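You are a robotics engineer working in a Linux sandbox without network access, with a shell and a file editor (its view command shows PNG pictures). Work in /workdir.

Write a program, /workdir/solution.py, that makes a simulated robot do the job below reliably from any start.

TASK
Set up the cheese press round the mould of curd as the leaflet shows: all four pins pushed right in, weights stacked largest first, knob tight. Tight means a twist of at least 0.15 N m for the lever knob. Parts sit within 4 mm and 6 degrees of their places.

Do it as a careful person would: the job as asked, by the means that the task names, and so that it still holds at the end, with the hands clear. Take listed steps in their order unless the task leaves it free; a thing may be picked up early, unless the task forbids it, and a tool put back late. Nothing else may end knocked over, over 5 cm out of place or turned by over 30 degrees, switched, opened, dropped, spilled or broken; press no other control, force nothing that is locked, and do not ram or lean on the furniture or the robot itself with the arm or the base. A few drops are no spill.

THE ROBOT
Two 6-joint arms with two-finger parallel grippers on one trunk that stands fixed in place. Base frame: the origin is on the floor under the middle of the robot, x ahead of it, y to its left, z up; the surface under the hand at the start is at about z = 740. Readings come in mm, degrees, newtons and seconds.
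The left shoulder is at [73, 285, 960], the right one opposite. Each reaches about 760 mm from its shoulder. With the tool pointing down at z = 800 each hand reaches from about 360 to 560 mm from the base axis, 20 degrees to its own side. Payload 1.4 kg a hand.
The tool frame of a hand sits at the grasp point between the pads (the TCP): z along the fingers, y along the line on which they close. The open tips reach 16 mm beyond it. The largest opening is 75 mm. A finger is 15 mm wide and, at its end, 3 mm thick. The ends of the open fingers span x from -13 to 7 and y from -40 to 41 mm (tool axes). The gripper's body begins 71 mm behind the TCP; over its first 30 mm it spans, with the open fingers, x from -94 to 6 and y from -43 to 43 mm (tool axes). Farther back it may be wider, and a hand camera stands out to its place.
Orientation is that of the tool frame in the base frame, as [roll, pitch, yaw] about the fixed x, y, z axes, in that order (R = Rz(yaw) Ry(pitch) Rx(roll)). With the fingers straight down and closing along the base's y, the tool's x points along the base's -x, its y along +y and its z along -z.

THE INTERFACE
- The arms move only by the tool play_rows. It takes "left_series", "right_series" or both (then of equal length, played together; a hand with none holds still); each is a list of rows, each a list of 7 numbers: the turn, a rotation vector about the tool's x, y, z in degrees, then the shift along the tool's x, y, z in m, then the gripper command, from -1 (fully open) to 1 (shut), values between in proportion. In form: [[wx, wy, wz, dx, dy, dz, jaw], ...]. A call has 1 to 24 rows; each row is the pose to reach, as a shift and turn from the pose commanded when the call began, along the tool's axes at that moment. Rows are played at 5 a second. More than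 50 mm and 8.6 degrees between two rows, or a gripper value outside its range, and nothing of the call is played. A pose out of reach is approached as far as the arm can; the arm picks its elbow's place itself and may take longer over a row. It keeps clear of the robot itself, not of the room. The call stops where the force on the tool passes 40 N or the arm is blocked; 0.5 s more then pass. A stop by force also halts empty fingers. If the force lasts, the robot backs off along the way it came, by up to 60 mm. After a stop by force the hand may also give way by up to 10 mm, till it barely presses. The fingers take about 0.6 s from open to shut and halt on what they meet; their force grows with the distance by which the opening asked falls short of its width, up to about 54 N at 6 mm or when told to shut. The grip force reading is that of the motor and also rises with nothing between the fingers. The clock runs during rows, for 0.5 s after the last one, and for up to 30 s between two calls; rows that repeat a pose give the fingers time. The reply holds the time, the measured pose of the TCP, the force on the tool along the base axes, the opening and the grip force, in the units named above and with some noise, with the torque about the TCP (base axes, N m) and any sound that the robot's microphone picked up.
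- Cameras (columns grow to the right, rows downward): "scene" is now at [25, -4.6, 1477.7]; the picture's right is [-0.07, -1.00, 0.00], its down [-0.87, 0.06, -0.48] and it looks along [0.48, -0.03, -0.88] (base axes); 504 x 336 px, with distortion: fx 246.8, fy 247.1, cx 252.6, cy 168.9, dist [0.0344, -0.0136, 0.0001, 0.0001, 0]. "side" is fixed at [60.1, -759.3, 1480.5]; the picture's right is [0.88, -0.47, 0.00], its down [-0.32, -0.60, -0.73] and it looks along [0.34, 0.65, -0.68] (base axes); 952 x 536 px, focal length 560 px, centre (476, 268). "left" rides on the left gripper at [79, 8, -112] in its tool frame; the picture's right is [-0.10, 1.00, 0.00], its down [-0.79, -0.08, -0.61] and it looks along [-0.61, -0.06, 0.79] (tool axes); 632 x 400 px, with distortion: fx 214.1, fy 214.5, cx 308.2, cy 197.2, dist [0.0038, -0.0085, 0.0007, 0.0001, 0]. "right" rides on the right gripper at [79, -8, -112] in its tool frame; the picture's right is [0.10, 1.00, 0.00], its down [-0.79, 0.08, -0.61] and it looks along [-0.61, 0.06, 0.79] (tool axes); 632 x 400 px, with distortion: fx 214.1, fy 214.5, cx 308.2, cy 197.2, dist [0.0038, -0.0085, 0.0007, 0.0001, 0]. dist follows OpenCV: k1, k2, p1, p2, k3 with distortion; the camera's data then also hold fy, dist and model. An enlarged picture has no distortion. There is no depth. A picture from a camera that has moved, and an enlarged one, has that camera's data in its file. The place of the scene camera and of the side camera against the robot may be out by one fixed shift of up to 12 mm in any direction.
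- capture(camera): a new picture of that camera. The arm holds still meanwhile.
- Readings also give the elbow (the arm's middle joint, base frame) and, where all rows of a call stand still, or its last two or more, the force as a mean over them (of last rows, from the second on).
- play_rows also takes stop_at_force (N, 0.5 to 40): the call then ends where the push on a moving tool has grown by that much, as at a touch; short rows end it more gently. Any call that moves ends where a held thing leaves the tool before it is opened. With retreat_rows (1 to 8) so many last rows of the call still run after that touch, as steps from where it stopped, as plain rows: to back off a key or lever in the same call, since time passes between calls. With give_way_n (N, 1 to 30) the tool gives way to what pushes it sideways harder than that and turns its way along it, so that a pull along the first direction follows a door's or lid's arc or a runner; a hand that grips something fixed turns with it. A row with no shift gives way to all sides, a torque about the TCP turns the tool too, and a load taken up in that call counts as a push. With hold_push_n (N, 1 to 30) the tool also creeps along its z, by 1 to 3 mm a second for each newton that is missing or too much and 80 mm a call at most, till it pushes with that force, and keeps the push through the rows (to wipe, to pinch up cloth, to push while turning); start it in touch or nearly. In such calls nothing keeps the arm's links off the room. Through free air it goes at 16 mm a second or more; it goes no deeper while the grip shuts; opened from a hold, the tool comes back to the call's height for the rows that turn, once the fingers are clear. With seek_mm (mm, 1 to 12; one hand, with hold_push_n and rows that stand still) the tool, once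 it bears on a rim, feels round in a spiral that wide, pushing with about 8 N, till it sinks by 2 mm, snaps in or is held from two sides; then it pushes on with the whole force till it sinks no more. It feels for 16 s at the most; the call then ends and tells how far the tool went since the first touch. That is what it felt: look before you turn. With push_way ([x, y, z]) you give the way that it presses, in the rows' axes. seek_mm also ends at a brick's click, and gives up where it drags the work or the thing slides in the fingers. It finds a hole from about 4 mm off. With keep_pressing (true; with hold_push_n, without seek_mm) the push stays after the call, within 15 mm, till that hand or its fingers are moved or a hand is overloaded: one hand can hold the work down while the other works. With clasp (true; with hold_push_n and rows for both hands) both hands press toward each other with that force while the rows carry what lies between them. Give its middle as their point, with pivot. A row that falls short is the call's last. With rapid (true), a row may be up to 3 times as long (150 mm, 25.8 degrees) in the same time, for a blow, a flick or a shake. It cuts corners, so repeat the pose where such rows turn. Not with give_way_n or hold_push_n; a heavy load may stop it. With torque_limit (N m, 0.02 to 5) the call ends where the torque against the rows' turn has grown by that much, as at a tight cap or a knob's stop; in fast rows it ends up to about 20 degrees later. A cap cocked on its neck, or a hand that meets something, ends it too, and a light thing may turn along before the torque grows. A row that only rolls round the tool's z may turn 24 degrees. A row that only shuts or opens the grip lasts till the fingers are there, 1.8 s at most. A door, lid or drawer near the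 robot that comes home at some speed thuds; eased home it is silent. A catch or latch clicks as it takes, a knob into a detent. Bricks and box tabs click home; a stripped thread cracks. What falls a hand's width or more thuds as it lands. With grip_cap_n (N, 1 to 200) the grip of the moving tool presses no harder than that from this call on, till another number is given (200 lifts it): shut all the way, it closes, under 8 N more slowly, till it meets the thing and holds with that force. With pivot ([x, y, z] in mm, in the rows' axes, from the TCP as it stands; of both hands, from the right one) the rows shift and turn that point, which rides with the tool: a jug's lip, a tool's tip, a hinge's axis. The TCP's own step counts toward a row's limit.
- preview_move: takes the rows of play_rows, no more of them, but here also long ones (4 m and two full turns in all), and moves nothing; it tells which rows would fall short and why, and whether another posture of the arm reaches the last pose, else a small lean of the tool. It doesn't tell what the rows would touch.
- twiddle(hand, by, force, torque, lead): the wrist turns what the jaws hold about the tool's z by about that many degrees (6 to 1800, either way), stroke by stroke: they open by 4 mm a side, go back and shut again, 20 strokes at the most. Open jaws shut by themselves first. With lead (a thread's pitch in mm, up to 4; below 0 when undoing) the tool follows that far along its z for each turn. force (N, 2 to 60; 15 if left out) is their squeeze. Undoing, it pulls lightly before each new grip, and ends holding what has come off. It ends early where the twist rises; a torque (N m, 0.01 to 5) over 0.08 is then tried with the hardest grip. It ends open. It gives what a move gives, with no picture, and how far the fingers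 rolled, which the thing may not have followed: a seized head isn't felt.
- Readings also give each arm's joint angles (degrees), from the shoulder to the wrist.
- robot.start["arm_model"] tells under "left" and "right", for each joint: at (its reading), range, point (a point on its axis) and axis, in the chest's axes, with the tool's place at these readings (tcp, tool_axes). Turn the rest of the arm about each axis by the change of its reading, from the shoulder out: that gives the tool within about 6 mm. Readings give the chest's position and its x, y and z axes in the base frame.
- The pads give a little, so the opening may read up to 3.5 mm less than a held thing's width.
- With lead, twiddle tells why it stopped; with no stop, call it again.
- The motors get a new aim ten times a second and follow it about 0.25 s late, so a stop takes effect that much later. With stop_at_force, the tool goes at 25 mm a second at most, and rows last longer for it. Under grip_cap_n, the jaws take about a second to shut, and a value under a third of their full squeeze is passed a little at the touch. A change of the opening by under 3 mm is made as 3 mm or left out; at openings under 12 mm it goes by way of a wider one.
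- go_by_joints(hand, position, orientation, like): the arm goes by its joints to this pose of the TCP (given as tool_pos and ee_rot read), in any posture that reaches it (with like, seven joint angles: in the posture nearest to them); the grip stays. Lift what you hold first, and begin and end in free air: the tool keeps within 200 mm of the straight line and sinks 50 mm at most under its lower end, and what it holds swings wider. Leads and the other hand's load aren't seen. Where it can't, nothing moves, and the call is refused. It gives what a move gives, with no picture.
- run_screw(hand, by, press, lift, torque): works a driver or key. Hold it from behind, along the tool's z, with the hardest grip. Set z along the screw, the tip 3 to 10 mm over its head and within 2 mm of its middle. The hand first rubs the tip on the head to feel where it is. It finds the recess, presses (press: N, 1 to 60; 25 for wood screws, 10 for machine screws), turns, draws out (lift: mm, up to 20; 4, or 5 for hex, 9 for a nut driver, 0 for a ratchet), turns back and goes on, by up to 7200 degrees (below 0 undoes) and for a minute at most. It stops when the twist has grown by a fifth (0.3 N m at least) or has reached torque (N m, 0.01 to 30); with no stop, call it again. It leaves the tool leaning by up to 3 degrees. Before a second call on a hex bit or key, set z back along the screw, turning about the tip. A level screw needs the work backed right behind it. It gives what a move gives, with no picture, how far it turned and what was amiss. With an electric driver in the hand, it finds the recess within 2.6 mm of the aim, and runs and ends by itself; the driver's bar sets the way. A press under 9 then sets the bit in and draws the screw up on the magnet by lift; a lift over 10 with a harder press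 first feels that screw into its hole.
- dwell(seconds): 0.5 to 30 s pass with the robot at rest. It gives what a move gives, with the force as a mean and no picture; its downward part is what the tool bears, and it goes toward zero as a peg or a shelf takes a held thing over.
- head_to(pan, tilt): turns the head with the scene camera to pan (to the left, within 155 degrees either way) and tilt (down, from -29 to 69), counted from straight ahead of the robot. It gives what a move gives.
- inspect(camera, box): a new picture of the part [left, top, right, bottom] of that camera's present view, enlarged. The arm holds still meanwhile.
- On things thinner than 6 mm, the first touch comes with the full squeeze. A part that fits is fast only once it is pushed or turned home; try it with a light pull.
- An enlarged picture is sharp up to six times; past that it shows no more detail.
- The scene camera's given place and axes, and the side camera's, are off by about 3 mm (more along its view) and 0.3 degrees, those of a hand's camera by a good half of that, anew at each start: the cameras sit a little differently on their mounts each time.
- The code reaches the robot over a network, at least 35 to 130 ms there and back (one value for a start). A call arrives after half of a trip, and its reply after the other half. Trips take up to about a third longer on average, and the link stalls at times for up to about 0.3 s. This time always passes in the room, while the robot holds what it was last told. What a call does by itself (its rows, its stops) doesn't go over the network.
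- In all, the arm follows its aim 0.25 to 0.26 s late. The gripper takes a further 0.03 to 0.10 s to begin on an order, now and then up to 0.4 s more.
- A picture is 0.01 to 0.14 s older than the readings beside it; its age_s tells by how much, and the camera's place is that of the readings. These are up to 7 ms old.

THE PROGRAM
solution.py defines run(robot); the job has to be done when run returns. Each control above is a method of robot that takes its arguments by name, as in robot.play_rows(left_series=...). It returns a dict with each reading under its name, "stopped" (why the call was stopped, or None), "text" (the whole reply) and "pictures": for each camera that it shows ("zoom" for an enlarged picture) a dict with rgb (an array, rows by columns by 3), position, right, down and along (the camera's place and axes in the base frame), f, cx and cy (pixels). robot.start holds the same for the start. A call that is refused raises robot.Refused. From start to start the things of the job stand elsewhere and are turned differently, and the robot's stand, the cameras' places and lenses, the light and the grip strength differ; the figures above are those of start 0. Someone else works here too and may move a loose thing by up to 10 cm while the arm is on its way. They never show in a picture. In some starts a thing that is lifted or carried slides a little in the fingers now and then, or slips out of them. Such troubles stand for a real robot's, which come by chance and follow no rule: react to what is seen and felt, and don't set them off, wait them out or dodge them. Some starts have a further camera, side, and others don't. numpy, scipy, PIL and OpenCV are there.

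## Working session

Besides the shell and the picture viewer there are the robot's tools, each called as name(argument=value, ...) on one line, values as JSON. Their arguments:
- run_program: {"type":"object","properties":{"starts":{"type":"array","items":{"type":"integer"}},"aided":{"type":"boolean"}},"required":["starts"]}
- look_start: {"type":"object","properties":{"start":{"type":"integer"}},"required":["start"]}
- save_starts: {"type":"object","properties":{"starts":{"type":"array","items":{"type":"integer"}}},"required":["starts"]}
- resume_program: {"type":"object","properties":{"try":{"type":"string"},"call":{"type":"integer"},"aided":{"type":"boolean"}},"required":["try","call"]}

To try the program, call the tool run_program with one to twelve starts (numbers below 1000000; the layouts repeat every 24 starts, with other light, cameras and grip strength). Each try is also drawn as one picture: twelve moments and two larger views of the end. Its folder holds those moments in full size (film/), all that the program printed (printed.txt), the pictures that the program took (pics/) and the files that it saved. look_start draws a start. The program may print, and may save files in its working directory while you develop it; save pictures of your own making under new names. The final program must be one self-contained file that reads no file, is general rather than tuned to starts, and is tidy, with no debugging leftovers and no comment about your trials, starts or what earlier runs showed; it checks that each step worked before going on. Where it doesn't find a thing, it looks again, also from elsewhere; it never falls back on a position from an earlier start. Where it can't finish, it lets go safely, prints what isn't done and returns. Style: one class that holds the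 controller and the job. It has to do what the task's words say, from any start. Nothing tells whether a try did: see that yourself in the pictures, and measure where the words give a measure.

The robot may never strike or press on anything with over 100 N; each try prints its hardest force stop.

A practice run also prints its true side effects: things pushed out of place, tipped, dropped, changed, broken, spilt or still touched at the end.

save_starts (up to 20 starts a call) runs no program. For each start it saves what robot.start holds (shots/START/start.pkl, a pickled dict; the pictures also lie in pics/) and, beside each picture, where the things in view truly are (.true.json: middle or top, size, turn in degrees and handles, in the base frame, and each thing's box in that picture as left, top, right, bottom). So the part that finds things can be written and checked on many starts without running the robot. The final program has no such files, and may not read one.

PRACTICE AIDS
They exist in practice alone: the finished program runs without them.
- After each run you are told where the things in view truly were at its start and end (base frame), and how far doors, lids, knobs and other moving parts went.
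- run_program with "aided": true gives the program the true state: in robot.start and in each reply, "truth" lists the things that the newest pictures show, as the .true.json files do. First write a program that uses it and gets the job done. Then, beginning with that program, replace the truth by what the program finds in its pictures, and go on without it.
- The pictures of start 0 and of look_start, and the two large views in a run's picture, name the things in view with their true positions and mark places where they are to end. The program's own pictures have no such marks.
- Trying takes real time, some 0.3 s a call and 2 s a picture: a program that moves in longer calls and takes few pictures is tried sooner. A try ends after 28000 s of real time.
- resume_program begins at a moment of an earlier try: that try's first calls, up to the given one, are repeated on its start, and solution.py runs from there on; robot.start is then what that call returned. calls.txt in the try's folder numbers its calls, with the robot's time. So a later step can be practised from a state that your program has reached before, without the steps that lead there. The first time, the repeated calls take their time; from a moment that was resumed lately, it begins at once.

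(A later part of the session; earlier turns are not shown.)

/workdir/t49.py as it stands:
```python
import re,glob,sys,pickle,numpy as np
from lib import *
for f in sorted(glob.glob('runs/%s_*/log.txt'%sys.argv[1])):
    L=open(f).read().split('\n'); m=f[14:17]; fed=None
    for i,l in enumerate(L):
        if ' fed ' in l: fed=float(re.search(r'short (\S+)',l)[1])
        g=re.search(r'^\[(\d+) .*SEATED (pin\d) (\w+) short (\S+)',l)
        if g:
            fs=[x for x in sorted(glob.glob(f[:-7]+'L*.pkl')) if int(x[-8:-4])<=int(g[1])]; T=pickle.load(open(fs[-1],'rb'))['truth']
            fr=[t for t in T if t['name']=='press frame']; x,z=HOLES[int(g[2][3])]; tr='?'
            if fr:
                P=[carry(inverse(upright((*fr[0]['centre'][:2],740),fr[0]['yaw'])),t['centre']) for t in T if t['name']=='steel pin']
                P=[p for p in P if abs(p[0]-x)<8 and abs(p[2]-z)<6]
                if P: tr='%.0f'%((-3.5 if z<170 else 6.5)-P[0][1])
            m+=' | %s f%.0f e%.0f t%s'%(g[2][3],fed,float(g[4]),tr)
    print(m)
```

run_program(starts=[183,168,169,170,171,172,173,174,175,176,177,178], aided=true)

```text
start 183: the program ran to its end; ended at 1621 s after 835 calls; force stops 0; side effects: none; picture: runs/050_start183/film.png
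truly, at the start (base frame, mm): press frame middle [602.0, -77.0, 850.0], turned 91.0 degrees; whey pan middle [582.0, 239.0, 750.0], turned -82.0 degrees; cheese mould middle [443.0, 147.0, 775.0], turned -132.0 degrees; follower disc middle [490.0, 378.0, 761.0], turned 137.0 degrees; guide bar middle [431.0, -73.0, 749.0], turned -98.0 degrees; plunger rod middle [360.0, 328.0, 777.0], turned -1.0 degrees; press lever middle [336.0, -51.0, 781.0], turned -94.0 degrees; steel pin middle [392.0, -359.0, 749.0], turned -89.0 degrees; steel pin middle [393.0, -401.0, 749.0], turned -89.0 degrees; steel pin middle [394.0, -442.0, 749.0], turned -89.0 degrees; steel pin middle [395.0, -484.0, 749.0], turned -89.0 degrees; black weight middle [372.0, -262.0, 746.0], turned -83.0 degrees; red weight middle [667.0, -469.0, 746.0], turned -125.0 degrees; green weight middle [632.0, -331.0, 746.0], turned -109.0 degrees; yellow weight middle [531.0, -407.0, 746.0], turned -161.0 degrees; lever knob middle [546.0, -511.0, 754.0], turned 26.0 degrees
truly, at the end (base frame, mm): press frame middle [487.0, -96.0, 850.0], turned -153.0 degrees; whey pan middle [515.0, -82.0, 780.0], turned -101.0 degrees; cheese mould middle [517.0, -82.0, 809.0], turned 147.0 degrees; follower disc middle [517.0, -83.0, 835.0], turned 74.0 degrees; guide bar middle [514.0, -82.0, 884.0], turned -153.0 degrees; plunger rod middle [516.0, -83.0, 883.0], turned -19.0 degrees; press lever middle [506.0, -86.0, 961.0], turned -153.0 degrees; steel pin middle [586.0, -39.0, 897.0], turned -152.0 degrees; steel pin middle [435.0, -117.0, 897.0], turned -152.0 degrees; steel pin middle [592.0, -48.0, 930.0], turned -153.0 degrees; steel pin middle [441.0, -126.0, 946.0], turned -153.0 degrees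; black weight middle [380.0, -150.0, 944.0], turned 34.0 degrees; red weight middle [380.0, -151.0, 956.0], turned -99.0 degrees; green weight middle [380.0, -151.0, 968.0], turned -82.0 degrees; yellow weight middle [380.0, -151.0, 980.0], turned -135.0 degrees; lever knob middle [379.0, -150.0, 1000.0], turned 27.0 degrees

start 168: the program ran to its end; ended at 1383 s after 732 calls; force stops 0; side effects: none; picture: runs/050_start168/film.png
truly, at the start (base frame, mm): press frame middle [471.0, -17.0, 850.0], turned -89.0 degrees; whey pan middle [515.0, 292.0, 750.0], turned -121.0 degrees; cheese mould middle [308.0, 165.0, 775.0], turned 63.0 degrees; follower disc middle [348.0, 341.0, 761.0], turned 83.0 degrees; guide bar middle [337.0, -82.0, 749.0], turned -93.0 degrees; plunger rod middle [274.0, 372.0, 777.0], turned -44.0 degrees; press lever middle [236.0, -82.0, 781.0], turned -100.0 degrees; steel pin middle [282.0, -327.0, 749.0], turned -88.0 degrees; steel pin middle [283.0, -369.0, 749.0], turned -88.0 degrees; steel pin middle [285.0, -410.0, 749.0], turned -88.0 degrees; steel pin middle [286.0, -452.0, 749.0], turned -88.0 degrees; black weight middle [399.0, -307.0, 746.0], turned -76.0 degrees; red weight middle [552.0, -390.0, 746.0], turned -73.0 degrees; green weight middle [562.0, -303.0, 746.0], turned -122.0 degrees; yellow weight middle [394.0, -385.0, 746.0], turned -98.0 degrees; lever knob middle [381.0, -446.0, 754.0], turned -92.0 degrees
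truly, at the end (base frame, mm): press frame middle [471.0, -17.0, 850.0], turned -89.0 degrees; whey pan middle [471.0, 14.0, 780.0], turned 148.0 degrees; cheese mould middle [471.0, 15.0, 809.0], turned 47.0 degrees; follower disc middle [473.0, 15.0, 835.0], turned 9.0 degrees; guide bar middle [471.0, 13.0, 884.0], turned -89.0 degrees; plunger rod middle [472.0, 14.0, 883.0], turned -163.0 degrees; press lever middle [471.0, 5.0, 961.0], turned -89.0 degrees; steel pin middle [465.0, 99.0, 897.0], turned -89.0 degrees; steel pin middle [468.0, -72.0, 897.0], turned -89.0 degrees; steel pin middle [475.0, 99.0, 930.0], turned -89.0 degrees; steel pin middle [477.0, -72.0, 946.0], turned -89.0 degrees; black weight middle [473.0, -136.0, 944.0], turned -75.0 degrees; red weight middle [473.0, -137.0, 956.0], turned -41.0 degrees; green weight middle [473.0, -137.0, 968.0], turned -105.0 degrees; yellow weight middle [473.0, -137.0, 980.0], turned -35.0 degrees; lever knob middle [472.0, -137.0, 1000.0], turned -119.0 degrees

start 169: the program ran to its end; ended at 1425 s after 763 calls; force stops 0; side effects: none; picture: runs/050_start169/film.png
truly, at the start (base frame, mm): press frame middle [493.0, -56.0, 850.0], turned 86.0 degrees; whey pan middle [483.0, 217.0, 750.0], turned 10.0 degrees; cheese mould middle [333.0, 168.0, 775.0], turned -112.0 degrees; follower disc middle [319.0, 375.0, 761.0], turned -13.0 degrees; guide bar middle [338.0, -52.0, 749.0], turned -88.0 degrees; plunger rod middle [237.0, 245.0, 777.0], turned 42.0 degrees; press lever middle [235.0, 44.0, 781.0], turned 89.0 degrees; steel pin middle [308.0, -216.0, 749.0], turned -117.0 degrees; steel pin middle [289.0, -253.0, 749.0], turned -117.0 degrees; steel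 pin middle [270.0, -289.0, 749.0], turned -117.0 degrees; steel pin middle [251.0, -327.0, 749.0], turned -117.0 degrees; black weight middle [419.0, -297.0, 746.0], turned -173.0 degrees; red weight middle [694.0, -384.0, 746.0], turned -97.0 degrees; green weight middle [529.0, -312.0, 746.0], turned -35.0 degrees; yellow weight middle [459.0, -416.0, 746.0], turned -107.0 degrees; lever knob middle [542.0, -440.0, 754.0], turned -27.0 degrees
truly, at the end (base frame, mm): press frame middle [477.0, -67.0, 850.0], turned -159.0 degrees; whey pan middle [506.0, -56.0, 780.0], turned 45.0 degrees; cheese mould middle [507.0, -56.0, 809.0], turned -119.0 degrees; follower disc middle [508.0, -56.0, 835.0], turned -22.0 degrees; guide bar middle [506.0, -57.0, 884.0], turned -159.0 degrees; plunger rod middle [506.0, -57.0, 883.0], turned 3.0 degrees; press lever middle [497.0, -60.0, 961.0], turned -159.0 degrees; steel pin middle [427.0, -93.0, 946.0], turned -159.0 degrees; steel pin middle [587.0, -31.0, 930.0], turned -159.0 degrees; steel pin middle [425.0, -84.0, 897.0], turned -159.0 degrees; steel pin middle [584.0, -22.0, 897.0], turned -159.0 degrees; black weight middle [366.0, -110.0, 944.0], turned -107.0 degrees; red weight middle [365.0, -111.0, 956.0], turned -61.0 degrees; green weight middle [365.0, -111.0, 968.0], turned -14.0 degrees; yellow weight middle [365.0, -111.0, 980.0], turned -26.0 degrees; lever knob middle [364.0, -111.0, 1000.0], turned -24.0 degrees

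start 170: the program ran to its end; ended at 1707 s after 897 calls; force stops 0; side effects: none; picture: runs/050_start170/film.png
truly, at the start (base frame, mm): press frame middle [556.0, -8.0, 850.0], turned -102.0 degrees; whey pan middle [342.0, 382.0, 750.0], turned 170.0 degrees; cheese mould middle [391.0, 150.0, 775.0], turned 93.0 degrees; follower disc middle [541.0, 296.0, 761.0], turned 158.0 degrees; guide bar middle [389.0, -38.0, 749.0], turned -94.0 degrees; plunger rod middle [385.0, 269.0, 777.0], turned 77.0 degrees; press lever middle [294.0, -63.0, 781.0], turned -83.0 degrees; steel pin middle [321.0, -317.0, 749.0], turned -101.0 degrees; steel pin middle [312.0, -358.0, 749.0], turned -101.0 degrees; steel pin middle [305.0, -398.0, 749.0], turned -101.0 degrees; steel pin middle [297.0, -439.0, 749.0], turned -101.0 degrees; black weight middle [442.0, -324.0, 746.0], turned -74.0 degrees; red weight middle [518.0, -361.0, 746.0], turned -86.0 degrees; green weight middle [549.0, -256.0, 746.0], turned -118.0 degrees; yellow weight middle [466.0, -432.0, 746.0], turned -124.0 degrees; lever knob middle [588.0, -592.0, 754.0], turned -17.0 degrees
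truly, at the end (base frame, mm): press frame middle [481.0, -58.0, 850.0], turned -121.0 degrees; whey pan middle [498.0, -32.0, 780.0], turned -9.0 degrees; cheese mould middle [499.0, -31.0, 809.0], turned 45.0 degrees; follower disc middle [500.0, -31.0, 835.0], turned 128.0 degrees; guide bar middle [498.0, -32.0, 884.0], turned -121.0 degrees; plunger rod middle [499.0, -32.0, 883.0], turned 13.0 degrees; press lever middle [492.0, -40.0, 961.0], turned -122.0 degrees; steel pin middle [458.0, -108.0, 946.0], turned -121.0 degrees; steel pin middle [546.0, 37.0, 930.0], turned -122.0 degrees; steel pin middle [448.0, -103.0, 897.0], turned -121.0 degrees; steel pin middle [537.0, 43.0, 897.0], turned -122.0 degrees; black weight middle [419.0, -161.0, 944.0], turned -17.0 degrees; red weight middle [418.0, -160.0, 956.0], turned -58.0 degrees; green weight middle [418.0, -160.0, 968.0], turned -105.0 degrees; yellow weight middle [418.0, -161.0, 980.0], turned -82.0 degrees; lever knob middle [418.0, -161.0, 1000.0], turned -58.0 degrees

start 171: the program ran to its end; ended at 1402 s after 753 calls; force stops 0; side effects: none; picture: runs/050_start171/film.png
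truly, at the start (base frame, mm): press frame middle [547.0, -60.0, 850.0], turned -82.0 degrees; whey pan middle [596.0, 197.0, 750.0], turned -107.0 degrees; cheese mould middle [378.0, 184.0, 775.0], turned -175.0 degrees; follower disc middle [389.0, 434.0, 761.0], turned -111.0 degrees; guide bar middle [369.0, -55.0, 749.0], turned -107.0 degrees; plunger rod middle [509.0, 329.0, 777.0], turned 95.0 degrees; press lever middle [277.0, -75.0, 781.0], turned -92.0 degrees; steel pin middle [311.0, -341.0, 749.0], turned -79.0 degrees; steel pin middle [319.0, -382.0, 749.0], turned -79.0 degrees; steel pin middle [326.0, -422.0, 749.0], turned -79.0 degrees; steel pin middle [334.0, -463.0, 749.0], turned -79.0 degrees; black weight middle [465.0, -286.0, 746.0], turned 109.0 degrees; red weight middle [551.0, -454.0, 746.0], turned 131.0 degrees; green weight middle [587.0, -309.0, 746.0], turned -94.0 degrees; yellow weight middle [529.0, -371.0, 746.0], turned -105.0 degrees; lever knob middle [426.0, -511.0, 754.0], turned 42.0 degrees
truly, at the end (base frame, mm): press frame middle [512.0, -118.0, 850.0], turned -119.0 degrees; whey pan middle [528.0, -92.0, 780.0], turned -138.0 degrees; cheese mould middle [530.0, -91.0, 809.0], turned 141.0 degrees; follower disc middle [529.0, -91.0, 835.0], turned -140.0 degrees; guide bar middle [527.0, -92.0, 884.0], turned -119.0 degrees; plunger rod middle [529.0, -92.0, 883.0], turned 35.0 degrees; press lever middle [522.0, -100.0, 961.0], turned -120.0 degrees; steel pin middle [564.0, -17.0, 897.0], turned -119.0 degrees; steel pin middle [481.0, -165.0, 897.0], turned -119.0 degrees; steel pin middle [573.0, -21.0, 930.0], turned -120.0 degrees; steel pin middle [490.0, -169.0, 946.0], turned -119.0 degrees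; black weight middle [453.0, -222.0, 944.0], turned 124.0 degrees; red weight middle [453.0, -223.0, 956.0], turned 162.0 degrees; green weight middle [453.0, -223.0, 968.0], turned -79.0 degrees; yellow weight middle [453.0, -223.0, 980.0], turned -89.0 degrees; lever knob middle [453.0, -223.0, 1000.0], turned 7.0 degrees

start 172: the program ran to its end; ended at 1409 s after 768 calls; force stops 0; side effects: none; picture: runs/050_start172/film.png
truly, at the start (base frame, mm): press frame middle [540.0, -98.0, 850.0], turned -89.0 degrees; whey pan middle [540.0, 158.0, 750.0], turned -62.0 degrees; cheese mould middle [386.0, 228.0, 775.0], turned -121.0 degrees; follower disc middle [616.0, 310.0, 761.0], turned 24.0 degrees; guide bar middle [396.0, -35.0, 749.0], turned -91.0 degrees; plunger rod middle [378.0, 363.0, 777.0], turned 77.0 degrees; press lever middle [310.0, -56.0, 781.0], turned -90.0 degrees; steel pin middle [372.0, -307.0, 749.0], turned -90.0 degrees; steel pin middle [372.0, -349.0, 749.0], turned -90.0 degrees; steel pin middle [372.0, -389.0, 749.0], turned -90.0 degrees; steel pin middle [372.0, -431.0, 749.0], turned -90.0 degrees; black weight middle [463.0, -360.0, 746.0], turned -84.0 degrees; red weight middle [673.0, -430.0, 746.0], turned -151.0 degrees; green weight middle [566.0, -417.0, 746.0], turned -95.0 degrees; yellow weight middle [541.0, -491.0, 746.0], turned -92.0 degrees; lever knob middle [663.0, -503.0, 754.0], turned -129.0 degrees
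truly, at the end (base frame, mm): press frame middle [467.0, -107.0, 850.0], turned -110.0 degrees; whey pan middle [478.0, -78.0, 780.0], turned -145.0 degrees; cheese mould middle [479.0, -78.0, 809.0], turned 116.0 degrees; follower disc middle [479.0, -78.0, 835.0], turned 4.0 degrees; guide bar middle [477.0, -79.0, 884.0], turned -110.0 degrees; plunger rod middle [479.0, -78.0, 883.0], turned -18.0 degrees; press lever middle [474.0, -87.0, 961.0], turned -110.0 degrees; steel pin middle [501.0, 3.0, 897.0], turned -109.0 degrees; steel pin middle [444.0, -158.0, 897.0], turned -109.0 degrees; steel pin middle [510.0, -1.0, 930.0], turned -110.0 degrees; steel pin middle [454.0, -161.0, 946.0], turned -110.0 degrees; black weight middle [427.0, -220.0, 944.0], turned -29.0 degrees; red weight middle [426.0, -221.0, 956.0], turned -111.0 degrees; green weight middle [427.0, -221.0, 968.0], turned -70.0 degrees; yellow weight middle [427.0, -221.0, 980.0], turned -66.0 degrees; lever knob middle [426.0, -221.0, 1000.0], turned -178.0 degrees

start 173: the program ran to its end; ended at 1470 s after 765 calls; force stops 0; side effects: none; picture: runs/050_start173/film.png
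truly, at the start (base frame, mm): press frame middle [510.0, -20.0, 850.0], turned -90.0 degrees; whey pan middle [544.0, 220.0, 750.0], turned -1.0 degrees; cheese mould middle [355.0, 270.0, 775.0], turned -67.0 degrees; follower disc middle [523.0, 423.0, 761.0], turned 15.0 degrees; guide bar middle [359.0, -41.0, 749.0], turned -87.0 degrees; plunger rod middle [438.0, 360.0, 777.0], turned -101.0 degrees; press lever middle [286.0, -68.0, 781.0], turned -93.0 degrees; steel pin middle [373.0, -235.0, 749.0], turned -96.0 degrees; steel pin middle [369.0, -277.0, 749.0], turned -96.0 degrees; steel pin middle [365.0, -317.0, 749.0], turned -96.0 degrees; steel pin middle [361.0, -359.0, 749.0], turned -96.0 degrees; black weight middle [552.0, -231.0, 746.0], turned -87.0 degrees; red weight middle [732.0, -263.0, 746.0], turned -146.0 degrees; green weight middle [707.0, -178.0, 746.0], turned 32.0 degrees; yellow weight middle [471.0, -261.0, 746.0], turned -174.0 degrees; lever knob middle [574.0, -431.0, 754.0], turned 31.0 degrees
truly, at the end (base frame, mm): press frame middle [448.0, -14.0, 850.0], turned -110.0 degrees; whey pan middle [460.0, 14.0, 780.0], turned -67.0 degrees; cheese mould middle [460.0, 15.0, 809.0], turned 152.0 degrees; follower disc middle [460.0, 15.0, 835.0], turned -21.0 degrees; guide bar middle [459.0, 14.0, 884.0], turned -110.0 degrees; plunger rod middle [460.0, 14.0, 883.0], turned -119.0 degrees; press lever middle [456.0, 6.0, 961.0], turned -110.0 degrees; steel pin middle [435.0, -67.0, 946.0], turned -110.0 degrees; steel pin middle [494.0, 92.0, 930.0], turned -110.0 degrees; steel pin middle [425.0, -64.0, 897.0], turned -110.0 degrees; steel pin middle [483.0, 96.0, 897.0], turned -110.0 degrees; black weight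 middle [407.0, -126.0, 944.0], turned -79.0 degrees; red weight middle [407.0, -127.0, 956.0], turned -106.0 degrees; green weight middle [407.0, -127.0, 968.0], turned 56.0 degrees; yellow weight middle [407.0, -127.0, 980.0], turned -179.0 degrees; lever knob middle [407.0, -128.0, 1000.0], turned 29.0 degrees

start 174: the program ran to its end; ended at 1631 s after 826 calls; force stops 0; side effects: none; picture: runs/050_start174/film.png
truly, at the start (base frame, mm): press frame middle [533.0, -59.0, 850.0], turned 79.0 degrees; whey pan middle [648.0, 238.0, 750.0], turned -179.0 degrees; cheese mould middle [448.0, 181.0, 775.0], turned 81.0 degrees; follower disc middle [576.0, 372.0, 761.0], turned 48.0 degrees; guide bar middle [360.0, -140.0, 749.0], turned -84.0 degrees; plunger rod middle [348.0, 338.0, 777.0], turned -155.0 degrees; press lever middle [279.0, -77.0, 781.0], turned -89.0 degrees; steel pin middle [354.0, -309.0, 749.0], turned -95.0 degrees; steel pin middle [350.0, -351.0, 749.0], turned -95.0 degrees; steel pin middle [346.0, -392.0, 749.0], turned -95.0 degrees; steel pin middle [343.0, -434.0, 749.0], turned -95.0 degrees; black weight middle [441.0, -317.0, 746.0], turned -18.0 degrees; red weight middle [627.0, -372.0, 746.0], turned -27.0 degrees; green weight middle [554.0, -316.0, 746.0], turned -5.0 degrees; yellow weight middle [511.0, -442.0, 746.0], turned -66.0 degrees; lever knob middle [526.0, -652.0, 754.0], turned 110.0 degrees
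truly, at the end (base frame, mm): press frame middle [481.0, -87.0, 850.0], turned -152.0 degrees; whey pan middle [508.0, -71.0, 780.0], turned 165.0 degrees; cheese mould middle [509.0, -71.0, 809.0], turned 114.0 degrees; follower disc middle [510.0, -72.0, 835.0], turned -15.0 degrees; guide bar middle [509.0, -73.0, 884.0], turned -152.0 degrees; plunger rod middle [510.0, -73.0, 883.0], turned 111.0 degrees; press lever middle [500.0, -77.0, 961.0], turned -153.0 degrees; steel pin middle [434.0, -118.0, 946.0], turned -152.0 degrees; steel pin middle [585.0, -39.0, 930.0], turned -152.0 degrees; steel pin middle [430.0, -108.0, 897.0], turned -153.0 degrees; steel pin middle [581.0, -29.0, 897.0], turned -153.0 degrees; black weight middle [375.0, -142.0, 944.0], turned -21.0 degrees; red weight middle [374.0, -142.0, 956.0], turned -1.0 degrees; green weight middle [374.0, -142.0, 968.0], turned 22.0 degrees; yellow weight middle [373.0, -142.0, 980.0], turned -40.0 degrees; lever knob middle [374.0, -142.0, 1000.0], turned 77.0 degrees

start 175: the program ran to its end; ended at 1433 s after 765 calls; force stops 0; side effects: none; picture: runs/050_start175/film.png
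truly, at the start (base frame, mm): press frame middle [484.0, 236.0, 850.0], turned -90.0 degrees; whey pan middle [618.0, 491.0, 750.0], turned -6.0 degrees; cheese mould middle [358.0, 507.0, 775.0], turned 5.0 degrees; follower disc middle [444.0, 634.0, 761.0], turned -11.0 degrees; guide bar middle [353.0, 221.0, 749.0], turned -88.0 degrees; plunger rod middle [371.0, 424.0, 777.0], turned -168.0 degrees; press lever middle [236.0, 273.0, 781.0], turned -93.0 degrees; steel pin middle [295.0, -2.0, 749.0], turned -82.0 degrees; steel pin middle [301.0, -44.0, 749.0], turned -82.0 degrees; steel pin middle [307.0, -84.0, 749.0], turned -82.0 degrees; steel pin middle [313.0, -126.0, 749.0], turned -82.0 degrees; black weight middle [395.0, 27.0, 746.0], turned -86.0 degrees; red weight middle [551.0, -141.0, 746.0], turned 95.0 degrees; green weight middle [501.0, 29.0, 746.0], turned 57.0 degrees; yellow weight middle [466.0, -140.0, 746.0], turned -107.0 degrees; lever knob middle [573.0, -216.0, 754.0], turned 82.0 degrees
truly, at the end (base frame, mm): press frame middle [432.0, 301.0, 850.0], turned -120.0 degrees; whey pan middle [447.0, 327.0, 780.0], turned -6.0 degrees; cheese mould middle [448.0, 328.0, 809.0], turned 8.0 degrees; follower disc middle [449.0, 328.0, 835.0], turned -87.0 degrees; guide bar middle [447.0, 327.0, 884.0], turned 60.0 degrees; plunger rod middle [448.0, 327.0, 883.0], turned 132.0 degrees; press lever middle [442.0, 319.0, 961.0], turned -120.0 degrees; steel pin middle [486.0, 403.0, 897.0], turned -120.0 degrees; steel pin middle [401.0, 256.0, 897.0], turned -120.0 degrees; steel pin middle [494.0, 397.0, 930.0], turned -120.0 degrees; steel pin middle [409.0, 250.0, 946.0], turned -120.0 degrees; black weight middle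 [371.0, 198.0, 944.0], turned -72.0 degrees; red weight middle [371.0, 196.0, 956.0], turned 139.0 degrees; green weight middle [371.0, 197.0, 968.0], turned 71.0 degrees; yellow weight middle [371.0, 197.0, 980.0], turned -76.0 degrees; lever knob middle [371.0, 197.0, 1000.0], turned 65.0 degrees

start 176: the program ran to its end; ended at 1635 s after 831 calls; force stops 0; side effects: none; picture: runs/050_start176/film.png
truly, at the start (base frame, mm): press frame middle [510.0, 180.0, 850.0], turned -90.0 degrees; whey pan middle [656.0, 453.0, 750.0], turned -22.0 degrees; cheese mould middle [476.0, 517.0, 775.0], turned -92.0 degrees; follower disc middle [346.0, 614.0, 761.0], turned -38.0 degrees; guide bar middle [369.0, 254.0, 749.0], turned -86.0 degrees; plunger rod middle [470.0, 406.0, 777.0], turned -125.0 degrees; press lever middle [291.0, 281.0, 781.0], turned -87.0 degrees; steel pin middle [298.0, -29.0, 749.0], turned -89.0 degrees; steel pin middle [299.0, -71.0, 749.0], turned -89.0 degrees; steel pin middle [299.0, -111.0, 749.0], turned -89.0 degrees; steel pin middle [300.0, -153.0, 749.0], turned -89.0 degrees; black weight middle [442.0, -70.0, 746.0], turned -93.0 degrees; red weight middle [652.0, -201.0, 746.0], turned -33.0 degrees; green weight middle [584.0, -37.0, 746.0], turned 105.0 degrees; yellow weight middle [547.0, -106.0, 746.0], turned -158.0 degrees; lever knob middle [562.0, -233.0, 754.0], turned -59.0 degrees
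truly, at the end (base frame, mm): press frame middle [430.0, 174.0, 850.0], turned -81.0 degrees; whey pan middle [428.0, 204.0, 780.0], turned -62.0 degrees; cheese mould middle [428.0, 204.0, 809.0], turned -173.0 degrees; follower disc middle [428.0, 206.0, 835.0], turned -70.0 degrees; guide bar middle [426.0, 205.0, 884.0], turned -81.0 degrees; plunger rod middle [427.0, 206.0, 883.0], turned -162.0 degrees; press lever middle [427.0, 195.0, 961.0], turned -82.0 degrees; steel pin middle [410.0, 287.0, 897.0], turned -81.0 degrees; steel pin middle [435.0, 119.0, 897.0], turned -81.0 degrees; steel pin middle [419.0, 289.0, 930.0], turned -81.0 degrees; steel pin middle [445.0, 120.0, 946.0], turned -81.0 degrees; black weight middle [447.0, 55.0, 944.0], turned -84.0 degrees; red weight middle [447.0, 56.0, 956.0], turned -7.0 degrees; green weight middle [447.0, 56.0, 968.0], turned 112.0 degrees; yellow weight middle [447.0, 55.0, 980.0], turned -158.0 degrees; lever knob middle [447.0, 55.0, 1000.0], turned -98.0 degrees

start 177: the program ran to its end; ended at 1457 s after 780 calls; force stops 0; side effects: none; picture: runs/050_start177/film.png
truly, at the start (base frame, mm): press frame middle [492.0, -40.0, 850.0], turned -96.0 degrees; whey pan middle [521.0, 284.0, 750.0], turned -11.0 degrees; cheese mould middle [301.0, 206.0, 775.0], turned -103.0 degrees; follower disc middle [479.0, 436.0, 761.0], turned 97.0 degrees; guide bar middle [350.0, -26.0, 749.0], turned -95.0 degrees; plunger rod middle [220.0, 319.0, 777.0], turned -75.0 degrees; press lever middle [251.0, -40.0, 781.0], turned -91.0 degrees; steel pin middle [254.0, -321.0, 749.0], turned -89.0 degrees; steel pin middle [255.0, -363.0, 749.0], turned -89.0 degrees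; steel pin middle [255.0, -404.0, 749.0], turned -89.0 degrees; steel pin middle [256.0, -446.0, 749.0], turned -89.0 degrees; black weight middle [439.0, -261.0, 746.0], turned -178.0 degrees; red weight middle [521.0, -379.0, 746.0], turned 10.0 degrees; green weight middle [543.0, -299.0, 746.0], turned 7.0 degrees; yellow weight middle [391.0, -440.0, 746.0], turned -82.0 degrees; lever knob middle [594.0, -510.0, 754.0], turned 92.0 degrees
truly, at the end (base frame, mm): press frame middle [469.0, -26.0, 850.0], turned -109.0 degrees; whey pan middle [481.0, 2.0, 780.0], turned -92.0 degrees; cheese mould middle [481.0, 3.0, 809.0], turned -139.0 degrees; follower disc middle [481.0, 4.0, 835.0], turned 77.0 degrees; guide bar middle [479.0, 3.0, 884.0], turned -109.0 degrees; plunger rod middle [480.0, 4.0, 883.0], turned -172.0 degrees; press lever middle [476.0, -6.0, 961.0], turned -109.0 degrees; steel pin middle [502.0, 84.0, 897.0], turned -109.0 degrees; steel pin middle [447.0, -77.0, 897.0], turned -109.0 degrees; steel pin middle [511.0, 81.0, 930.0], turned -109.0 degrees; steel pin middle [456.0, -80.0, 946.0], turned -109.0 degrees; black weight middle [430.0, -138.0, 944.0], turned 177.0 degrees; red weight middle [430.0, -140.0, 956.0], turned 67.0 degrees; green weight middle [430.0, -139.0, 968.0], turned 32.0 degrees; yellow weight middle [429.0, -140.0, 980.0], turned -72.0 degrees; lever knob middle [429.0, -140.0, 1000.0], turned 70.0 degrees

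start 178: the program ran to its end; ended at 1452 s after 775 calls; force stops 0; side effects: none; picture: runs/050_start178/film.png
truly, at the start (base frame, mm): press frame middle [446.0, 223.0, 850.0], turned -90.0 degrees; whey pan middle [547.0, 474.0, 750.0], turned 170.0 degrees; cheese mould middle [360.0, 508.0, 775.0], turned -120.0 degrees; follower disc middle [373.0, 722.0, 761.0], turned -26.0 degrees; guide bar middle [325.0, 260.0, 749.0], turned -90.0 degrees; plunger rod middle [601.0, 669.0, 777.0], turned 107.0 degrees; press lever middle [242.0, 280.0, 781.0], turned -83.0 degrees; steel pin middle [310.0, 42.0, 749.0], turned -86.0 degrees; steel pin middle [313.0, 0.0, 749.0], turned -86.0 degrees; steel pin middle [316.0, -41.0, 749.0], turned -86.0 degrees; steel pin middle [319.0, -83.0, 749.0], turned -86.0 degrees; black weight middle [439.0, -30.0, 746.0], turned -74.0 degrees; red weight middle [593.0, -45.0, 746.0], turned -88.0 degrees; green weight middle [588.0, 52.0, 746.0], turned 97.0 degrees; yellow weight middle [447.0, -133.0, 746.0], turned 166.0 degrees; lever knob middle [606.0, -204.0, 754.0], turned -97.0 degrees
truly, at the end (base frame, mm): press frame middle [411.0, 190.0, 850.0], turned -71.0 degrees; whey pan middle [402.0, 219.0, 780.0], turned 55.0 degrees; cheese mould middle [401.0, 221.0, 809.0], turned 124.0 degrees; follower disc middle [401.0, 220.0, 835.0], turned -66.0 degrees; guide bar middle [400.0, 219.0, 884.0], turned -71.0 degrees; plunger rod middle [401.0, 220.0, 883.0], turned 82.0 degrees; press lever middle [404.0, 210.0, 961.0], turned -71.0 degrees; steel pin middle [368.0, 297.0, 897.0], turned -71.0 degrees; steel pin middle [424.0, 137.0, 897.0], turned -71.0 degrees; steel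 pin middle [379.0, 300.0, 930.0], turned -71.0 degrees; steel pin middle [434.0, 140.0, 946.0], turned -71.0 degrees; black weight middle [449.0, 77.0, 944.0], turned -69.0 degrees; red weight middle [449.0, 77.0, 956.0], turned -69.0 degrees; green weight middle [449.0, 77.0, 968.0], turned 100.0 degrees; yellow weight middle [449.0, 76.0, 980.0], turned -175.0 degrees; lever knob middle [449.0, 76.0, 1000.0], turned -120.0 degrees
```

```bash
cd /workdir; export OMP_NUM_THREADS=1; for d in runs/050_start*; do echo "$d: $(grep -h 'PRINT Mishap\|Not done\|DEVERR\|Traceback' $d/log.txt | sed -E 's/\[([0-9]+) [0-9]+\] PRINT (Mishap: )?/\1 /' | cut -c1-120 | tr '\n' ';')"; done; python t49.py 050 | tail -15; grep -h "SOUND" runs/050_*/log.txt | sed -E 's/\[[0-9 ]+\] //' | cut -c1-100 | sort | uniq -c | sort -rn | head; grep -h "STOPPED" runs/050_*/log.txt | sed -E 's/\[[0-9 ]+\] //; s/[0-9.]+/N/g' | cut -c1-120 | sort | uniq -c | sort -rn | head
```

```text
runs/050_start168: 
runs/050_start169: 
runs/050_start170: 638 the yellow slipped out of the fingers. @persist/mount/insert/travel/drive/note/note;
runs/050_start171: 
runs/050_start172: 
runs/050_start173: 583 the knob did not come between the pads. @persist/mount/take/grip;591 the knob is not where it was. @persist/mount/take/grip/doubt;
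runs/050_start174: 
runs/050_start175: 82 the mould is not where it was. @persist/mount/take/grip/doubt;760 the left arm fell short. @persist/stand_clear/park/travel/drive/play/play;
runs/050_start176: 
runs/050_start177: 
runs/050_start178: 137 the bar is not where it was. @persist/mount/take/grip/doubt;
runs/050_start183: 
168 | 0 f-1 e0 t-1 | 1 f-1 e0 t0 | 2 f3 e-0 t0 | 3 f-0 e-0 t1
169 | 0 f0 e0 t0 | 1 f1 e-0 t-1 | 2 f-1 e0 t1 | 3 f1 e-0 t0
170 | 0 f1 e0 t-1 | 1 f2 e1 t-1 | 2 f2 e1 t0 | 3 f1 e0 t0
171 | 0 f0 e0 t-1 | 1 f4 e2 t1 | 2 f4 e-1 t0 | 3 f1 e0 t1
172 | 0 f1 e4 t-1 | 1 f0 e1 t0 | 2 f-2 e2 t-0 | 3 f4 e0 t1
173 | 0 f2 e1 t-1 | 1 f2 e0 t-0 | 2 f1 e2 t-0 | 3 f1 e0 t1
174 | 0 f-2 e3 t-1 | 1 f-2 e-0 t1 | 2 f1 e2 t-0 | 3 f2 e1 t1
175 | 0 f2 e2 t-1 | 1 f2 e2 t-1 | 2 f2 e0 t-0 | 3 f-1 e1 t0
176 | 0 f1 e1 t-1 | 1 f3 e1 t0 | 2 f3 e2 t-0 | 3 f2 e1 t0
177 | 0 f1 e0 t-0 | 1 f1 e2 t1 | 2 f4 e0 t0 | 3 f1 e0 t1
178 | 0 f0 e1 t1 | 1 f5 e0 t1 | 2 f4 e-1 t2 | 3 f1 e0 t1
183 | 0 f-0 e3 t1 | 1 f7 e2 t0 | 2 f-1 e1 t2 | 3 f2 e1 t1
     27 STOPPED stopped in row N (right hand): the torque grew by the amount asked; the commanded pose is now the measured one [
      9 STOPPED stopped in row N (left hand): the torque grew by the amount asked; the commanded pose is now the measured one ["
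      4 STOPPED stopped in row N (left hand): the arm was blocked; the commanded pose is now the measured one ["left joints allo
      3 STOPPED stopped in row N (right hand): the held thing left the tool; the commanded pose is now the measured one ["right 
      1 STOPPED None ['left hand out of reach, approached as far as the arm can: row N (row N: joint N at its end (N is at the s
```

```bash
cd /workdir; grep -n "held thing left" runs/050_*/log.txt | cut -c1-150; awk -F'[][ ]' '$2>=572 && $2<=615' runs/050_start173/log.txt | cut -c1-260; echo; awk -F'[][ ]' '$2>=752' runs/050_start175/log.txt | cut -c1-400
```

```text
runs/050_start170/log.txt:395:[638 2063] STOPPED stopped in row 6 (right hand): the held thing left the tool; the commanded pose is now the measured o
runs/050_start170/log.txt:471:[850 3112] STOPPED stopped in row 18 (right hand): the held thing left the tool; the commanded pose is now the measured 
runs/050_start177/log.txt:413:[749 2749] STOPPED stopped in row 19 (right hand): the held thing left the tool; the commanded pose is now the measured 
[572 2000] look r hand [-1.2 -0.7  0.3] [-0.4  0.3  0. ] focus [-1.2 -1.2 -0.1] [ 0.4 -0.3 -0. ] TRUE [(array([121.5,  -0.5, 239. ]), 1)] est [121.6  -1.5 241.4] fram:496/0.64 yell:290/0.89
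[572 2000] SEATED yellow True short -0.1
[572 2000] ==== state knob t 1052.5
[573 2004] travel right [ 566. -430.  827.] miss [ 7.  -2.2  6.6] m 0.00
[574 2005]   steady 0.34 0.11 n 1 elbow 75
[575 2007] look r hand [1.  0.4 2. ] [ 0.  -0.3  0. ] focus [ 1.9 -1.6  0. ] [0.  0.  1.1] fram:0/0.00 knob:80/0.86
[578 2012]   steady 0.46 0.10 n 1 elbow 74
[579 2014] look r hand [0.5 0.7 1. ] [ 0.1 -0.1  0.1] focus [ 0.4 -0.5  0. ] [ 0.   0.  -1.2] fram:0/0.00 knob:87/0.83
[583 2021] PRINT Mishap: the knob did not come between the pads. @persist/mount/take/grip
[586 2027] travel right [ 568. -432.  827.] miss [ 0.1 -0.3 -1.8] m 0.00
[587 2027]   steady 0.55 0.12 n 1 elbow 73
[588 2029] look r hand [-4.9  0.3 -7.6] [ 0.3  1.2 -0. ] focus [5.5 2.8 0. ] [ 0.   0.  -0.7] fram:0/0.00 knob:78/0.05
[589 2030]   steady 0.12 0.04 n 1 elbow 73
[591 2033] look r hand [-5.2 -0.1 -8.2] [ 0.2  1.3 -0.1] focus [10.4 -0.1  0. ] [ 0.   0.  10.6] fram:0/0.00 knob:302/0.09
[591 2033] PRINT Mishap: the knob is not where it was. @persist/mount/take/grip/doubt
[593 2037] FIND knob [ 573.2 -434.9  740. ]
[594 2041] travel right [  60. -560.  980.] miss [-0.3  4.1 -9.3] m 0.00
[600 2047]   seat [-27, -27]
[600 2049]   searched knob 4 [(111, 648, -451, 754, 0), (101, 648, -451, 754, 0), (69, 647, -448, 754, 0)]
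[601 2054]   searched knob 1 [(113, 648, -451, 754, 0), (112, 649, -451, 754, 0), (111, 649, -451, 754, 1)]
[601 2054] FOUND knob [ 649.  -451.1  740. ] [0. 0. 1.] TRUE [([654.0, -450.0, 754.0], 0)]
[602 2059] travel right [ 642. -447.  826.] miss [ 1.9 -5.   5.1] m 0.00
[603 2060]   steady 0.57 0.13 n 1 elbow 59
[604 2062] look r hand [1.5 1.7 3.2] [-0.  -0.4  0.2] focus [ 2.5 -3.1  0. ] [ 0.   0.  -0.3] fram:0/0.00 knob:85/0.84
[608 2068]   steady 0.80 0.22 n 2 elbow 59
[609 2069] look r hand [ 0.3  0.2 -0.5] [ 0.1 -0.2  0.1] focus [0.7 0.4 0. ] [0.  0.  0.1] fram:0/0.00 knob:85/0.76
[611 2074] gripped knob right opening 29.6 width 30.5 cost 1.4 tilt 45 q [-11.  60.  58.  18. -14.  11.]
[614 2080]   steady 0.97 0.01 n 2 elbow 55
[615 2082] look r hand [ 0.3 -0.1  0.9] [-0. -0. -0.] held [1.4 0.4 0.7] [ 0.2  0.1 -0.1] fram:0/0.00 knob:81/0.75

[754 2822]   steady 0.35 0.17 n 1 elbow 79
[756 2827] look l hand [0.1 0.  0.3] [0.1 0.1 0.1] focus [-1.2 -0.5 -0.6] [ 0.  -0.1  8.4] TRUE [(array([120.6,  -0.8, 260. ]), 1)] est [119.6  -0.3 261.4] fram:337/0.65 knob:348/0.58
[756 2827] knob gap -0.6
[759 2835] STOPPED None ['left hand out of reach, approached as far as the arm can: row 2 (row 2: joint 4 at its end (1 is at the shoulder); short by 22.0 mm and 3.0 degrees)', "left joints allow a turn about the tool's z of: [220.0, -20.0]"]
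[760 2836] PRINT Mishap: the left arm fell short. @persist/stand_clear/park/travel/drive/play/play
[765 2849] travel left [ 60. 560. 980.] miss [ 4.4 -0.4 -5.2] m 0.00
[765 2849] PRINT The cheese press is set up. 
[765 2849] RSS 275 cpu 107 t 1432.7
```

```bash
cd /workdir; sed -n '/state tighten/,$p' runs/050_start170/log.txt | cut -c1-230; sed -n '/state tighten/,$p' runs/050_start177/log.txt | grep -v steady | cut -c1-230
```

```text
[711 2233] ==== state tighten t 1267.5
[712 2238] travel right [ 422. -172. 1056.] miss [-2.9 -0.4 -1.4] m 0.00
[714 2240]   steady 1.04 0.40 n 2 elbow 61
[716 2243] look r hand [ 0.8 -1.2  2. ] [-0.3 -0.   0. ] focus [ 0.2 -0.2 -1. ] [ 0.1 -0.1 -0.4] TRUE [(array([120.6,   1.3, 267. ]), 1)] est [120.2   0.3 268. ] fram:431/0.63 knob:348/0.64
[716 2243] knob gap 6.0
[719 2264] STOPPED stopped in row 16 (right hand): the torque grew by the amount asked; the commanded pose is now the measured one ["right joints allow a turn about the tool's z of: [70.0, -160.0]", 'stops so far: 2', 'stopped in 
[723 2271]   steady 1.21 0.69 n 2 elbow 65
[725 2275] look r hand [-2.5 -1.9  1.7] [-0.4  0.4  0.5] focus [-0.7  0.1 -0.8] [ -0.1   0.6 -12.7] TRUE [(array([120.6,   1.3, 267. ]), 1)] est [119.   -0.4 267.2] fram:395/0.60 knob:327/0.33
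[725 2275] knob gap 5.2
[740 2381]   steady 2.17 0.86 n 2 elbow 68
[742 2385] look r hand [-2.8 -1.   0.3] [-0.2  0.4  0.7] focus [-1.9 -2.4 -1.2] [ 0.6 -0.4 -3.5] TRUE [(array([120.2,  -0.1, 265. ]), 1)] est [120.4  -0.4 266. ] fram:360/0.66 knob:324/0.59
[742 2385] knob gap 4.0
[761 2523]   steady 1.46 0.70 n 2 elbow 69
[763 2527] look r hand [-2.7 -1.6  1.4] [-0.4  0.3  0.6] focus [-2.7 -1.7 -0.7] [ -0.2   0.4 -13.3] TRUE [(array([120.2,  -0.1, 264. ]), 1)] est [119.7  -1.1 265.4] fram:364/0.63 knob:316/0.36
[763 2527] knob gap 3.4
[782 2667]   steady 1.49 0.68 n 2 elbow 69
[784 2671] look r hand [-2.4 -1.5  1.5] [-0.4  0.3  0.6] focus [-2.9 -2.3 -1.5] [ 0.4 -1.2 24.9] TRUE [(array([120.7,  -1. , 262. ]), 1)] est [120.8  -1.2 263.9] fram:374/0.62 knob:343/0.49
[784 2671] knob gap 1.9
[803 2853]   steady 1.48 0.68 n 2 elbow 70
[805 2857] look r hand [-2.6 -1.1  1.9] [-0.4  0.3  0.6] focus [-2.9 -3.1 -1. ] [ -0.3  -0.8 -12.5] TRUE [(array([120.7,  -1. , 261. ]), 1)] est [121.1  -1.  262.9] fram:366/0.63 knob:329/0.53
[805 2857] knob gap 0.9
[820 2992] STOPPED stopped in row 17 (right hand): the torque grew by the amount asked; the commanded pose is now the measured one ["right joints allow a turn about the tool's z of: [60.0, -180.0]", 'stops so far: 2', 'stopped in 
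[824 3001]   steady 1.49 0.59 n 2 elbow 73
[826 3004] look r hand [-2.4 -0.7  1. ] [-0.3  0.3  0.5] focus [-2.7 -1.7 -1.5] [ 0.2 -0.6  2.7] TRUE [(array([120.7,  -1. , 260. ]), 1)] est [120.   -1.3 261.3] fram:339/0.67 knob:339/0.55
[826 3004] knob gap -0.7
[841 3084] STOPPED stopped in row 4 (right hand): the torque grew by the amount asked; the commanded pose is now the measured one ["right joints allow a turn about the tool's z of: [170.0, -70.0]", 'stops so far: 2', 'stopped in r
[845 3089]   steady 1.20 0.58 n 2 elbow 70
[847 3092] look r hand [-2.2 -0.7  1.3] [-0.4  0.3  0.4] focus [-1.8 -2.6 -0.1] [ -0.5  -0.1 -13.1] TRUE [(array([120.2,  -0.1, 260. ]), 1)] est [120.4  -0.2 261.9] fram:358/0.66 knob:311/0.52
[847 3092] knob gap -0.1
[850 3112] STOPPED stopped in row 18 (right hand): the held thing left the tool; the commanded pose is now the measured one ["right joints allow a turn about the tool's z of: [50.0, -190.0]", 'stops so far: 2', 'stopped in row 18 
[866 3200]   steady 1.29 0.73 n 2 elbow 71
[868 3203] look r hand [-2.  -0.2  1.2] [-0.3  0.2  0.6] focus [-1.6 -1.7 -0.1] [-0.4  0.2 -2.5] TRUE [(array([120.2,  -0.1, 260. ]), 1)] est [120.3  -0.1 261.9] fram:358/0.64 knob:317/0.49
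[868 3203] knob gap -0.1
[879 3285] STOPPED stopped in row 6 (right hand): the torque grew by the amount asked; the commanded pose is now the measured one ["right joints allow a turn about the tool's z of: [150.0, -90.0]", 'stops so far: 2', 'stopped in r
[883 3294]   steady 1.67 0.68 n 2 elbow 69
[885 3297] look r hand [-2.3 -0.2  1.2] [-0.3  0.3  0.6] focus [-1.6 -0.7 -0.5] [-0.1  0.3 -7.1] TRUE [(array([120.7,  -1. , 260. ]), 1)] est [119.8  -0.7 261.5] fram:371/0.65 knob:348/0.48
[885 3297] knob gap -0.5
[888 3312] STOPPED stopped in row 4 (right hand): the torque grew by the amount asked; the commanded pose is now the measured one ["right joints allow a turn about the tool's z of: [170.0, -70.0]", 'stops so far: 2', 'stopped in r
[891 3320]   steady 0.41 0.54 n 1 elbow 70
[893 3324] look r hand [-0.1 -0.4  1. ] [-0.3 -0.1  0.4] focus [-1.9 -0.4 -0.6] [ 0.5 -0.3 -2.9] TRUE [(array([120.7,  -1. , 260. ]), 1)] est [119.9  -1.2 261.4] fram:363/0.62 knob:346/0.53
[893 3324] knob gap -0.6
[897 3341] travel right [  60. -560.  980.] miss [-9.6  9.9  3. ] m 0.00
[897 3341] PRINT The cheese press is set up. 
[897 3341] RSS 366 cpu 108 t 1707.1
[632 2010] ==== state tighten t 1098.9
[633 2014] travel right [ 425. -148. 1056.] miss [-2.7  2.4  3.1] m 0.00
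[636 2020] look r hand [ 2.1 -0.2  1.1] [-0.5 -0.3  0.1] focus [ 0.5 -0.2 -1. ] [ 0.4 -0.2 -0.5] TRUE [(array([120.5,   0.2, 267. ]), 1)] est [121.    0.4 268. ] fram:413/0.60 knob:348/0.61
[636 2020] knob gap 6.0
[639 2042] STOPPED stopped in row 17 (right hand): the torque grew by the amount asked; the commanded pose is now the measured one ["right joints allow a turn about the tool's z of: [70.0, -170.0]", 'stopped in row 17 (right hand)
[645 2053] look r hand [-1.8 -1.3  1.1] [-0.8  0.3  0.7] focus [ 0.6 -0.9  0.3] [ 0.5 -0.1 13. ] TRUE [(array([120.5,   0.2, 267. ]), 1)] est [121.6   0.5 268.4] fram:362/0.61 knob:344/0.51
[645 2053] knob gap 6.4
[662 2141] look r hand [-1.  -0.9  0.9] [-0.8 -0.   0.8] focus [-0.9 -1.2 -1.3] [-0.  -0.3  1.3] TRUE [(array([120.8,  -0.7, 265. ]), 1)] est [121.7  -0.4 267.1] fram:362/0.63 knob:338/0.58
[662 2141] knob gap 5.1
[683 2256] look r hand [-1.2 -0.9  1.6] [-0.7 -0.   0.8] focus [-1.4 -1.3 -1.5] [-0.  -0.4  3.8] TRUE [(array([120.8,  -0.7, 264. ]), 1)] est [121.6  -0.7 265.5] fram:375/0.60 knob:339/0.58
[683 2256] knob gap 3.5
[704 2395] look r hand [-1.7 -1.   1.7] [-0.7 -0.1  1. ] focus [-1.5 -1.6 -1.5] [ 0.1 -0.2  7. ] TRUE [(array([121.1,  -1.7, 262. ]), 1)] est [121.8  -0.8 264. ] fram:373/0.64 knob:325/0.61
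[704 2395] knob gap 2.0
[725 2556] look r hand [-1.4 -0.9  1.5] [-0.7 -0.2  0.7] focus [-1.3 -1.4 -1.6] [-0.  -0.4  5. ] TRUE [(array([121.1,  -1.7, 260. ]), 1)] est [121.7  -0.9 262.4] fram:373/0.63 knob:315/0.66
[725 2556] knob gap 0.4
[746 2719] look r hand [-1.5 -1.1  0.9] [-0.5 -0.1  0.7] focus [-1.2 -1.  -0.8] [  0.3  -0.3 -13.1] TRUE [(array([119.9,  -1. , 260. ]), 1)] est [121.2  -0.7 261.6] fram:361/0.63 knob:336/0.57
[746 2719] knob gap -0.4
[749 2749] STOPPED stopped in row 19 (right hand): the held thing left the tool; the commanded pose is now the measured one ["right joints allow a turn about the tool's z of: [50.0, -190.0]", 'stopped in row 19 (right hand): the h
[761 2839] STOPPED stopped in row 5 (right hand): the torque grew by the amount asked; the commanded pose is now the measured one ["right joints allow a turn about the tool's z of: [170.0, -70.0]", 'stopped in row 5 (right hand): 
[767 2853] look r hand [-1.5 -0.7  1.1] [-0.5 -0.   0.6] focus [-0.3 -0.7 -0.7] [ 0.3 -0.2 -2.8] TRUE [(array([120.5,   0.2, 260. ]), 1)] est [120.4  -0.1 261.3] fram:368/0.65 knob:342/0.58
[767 2853] knob gap -0.7
[770 2867] STOPPED stopped in row 4 (right hand): the torque grew by the amount asked; the commanded pose is now the measured one ["right joints allow a turn about the tool's z of: [170.0, -70.0]", 'stopped in row 4 (right hand): 
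[776 2878] look r hand [-2.  -0.6  0.5] [-0.6  0.   0.8] focus [-1.  -1.  -0.5] [ 0.2 -0.1  0. ] TRUE [(array([120.8,  -0.7, 260. ]), 1)] est [120.5  -0.2 261.5] fram:363/0.66 knob:336/0.59
[776 2878] knob gap -0.5
[780 2892] travel right [  60. -560.  980.] miss [-12.5  11.9   1.9] m 0.00
[780 2892] PRINT The cheese press is set up. 
[780 2892] RSS 342 cpu 100 t 1456.6
```

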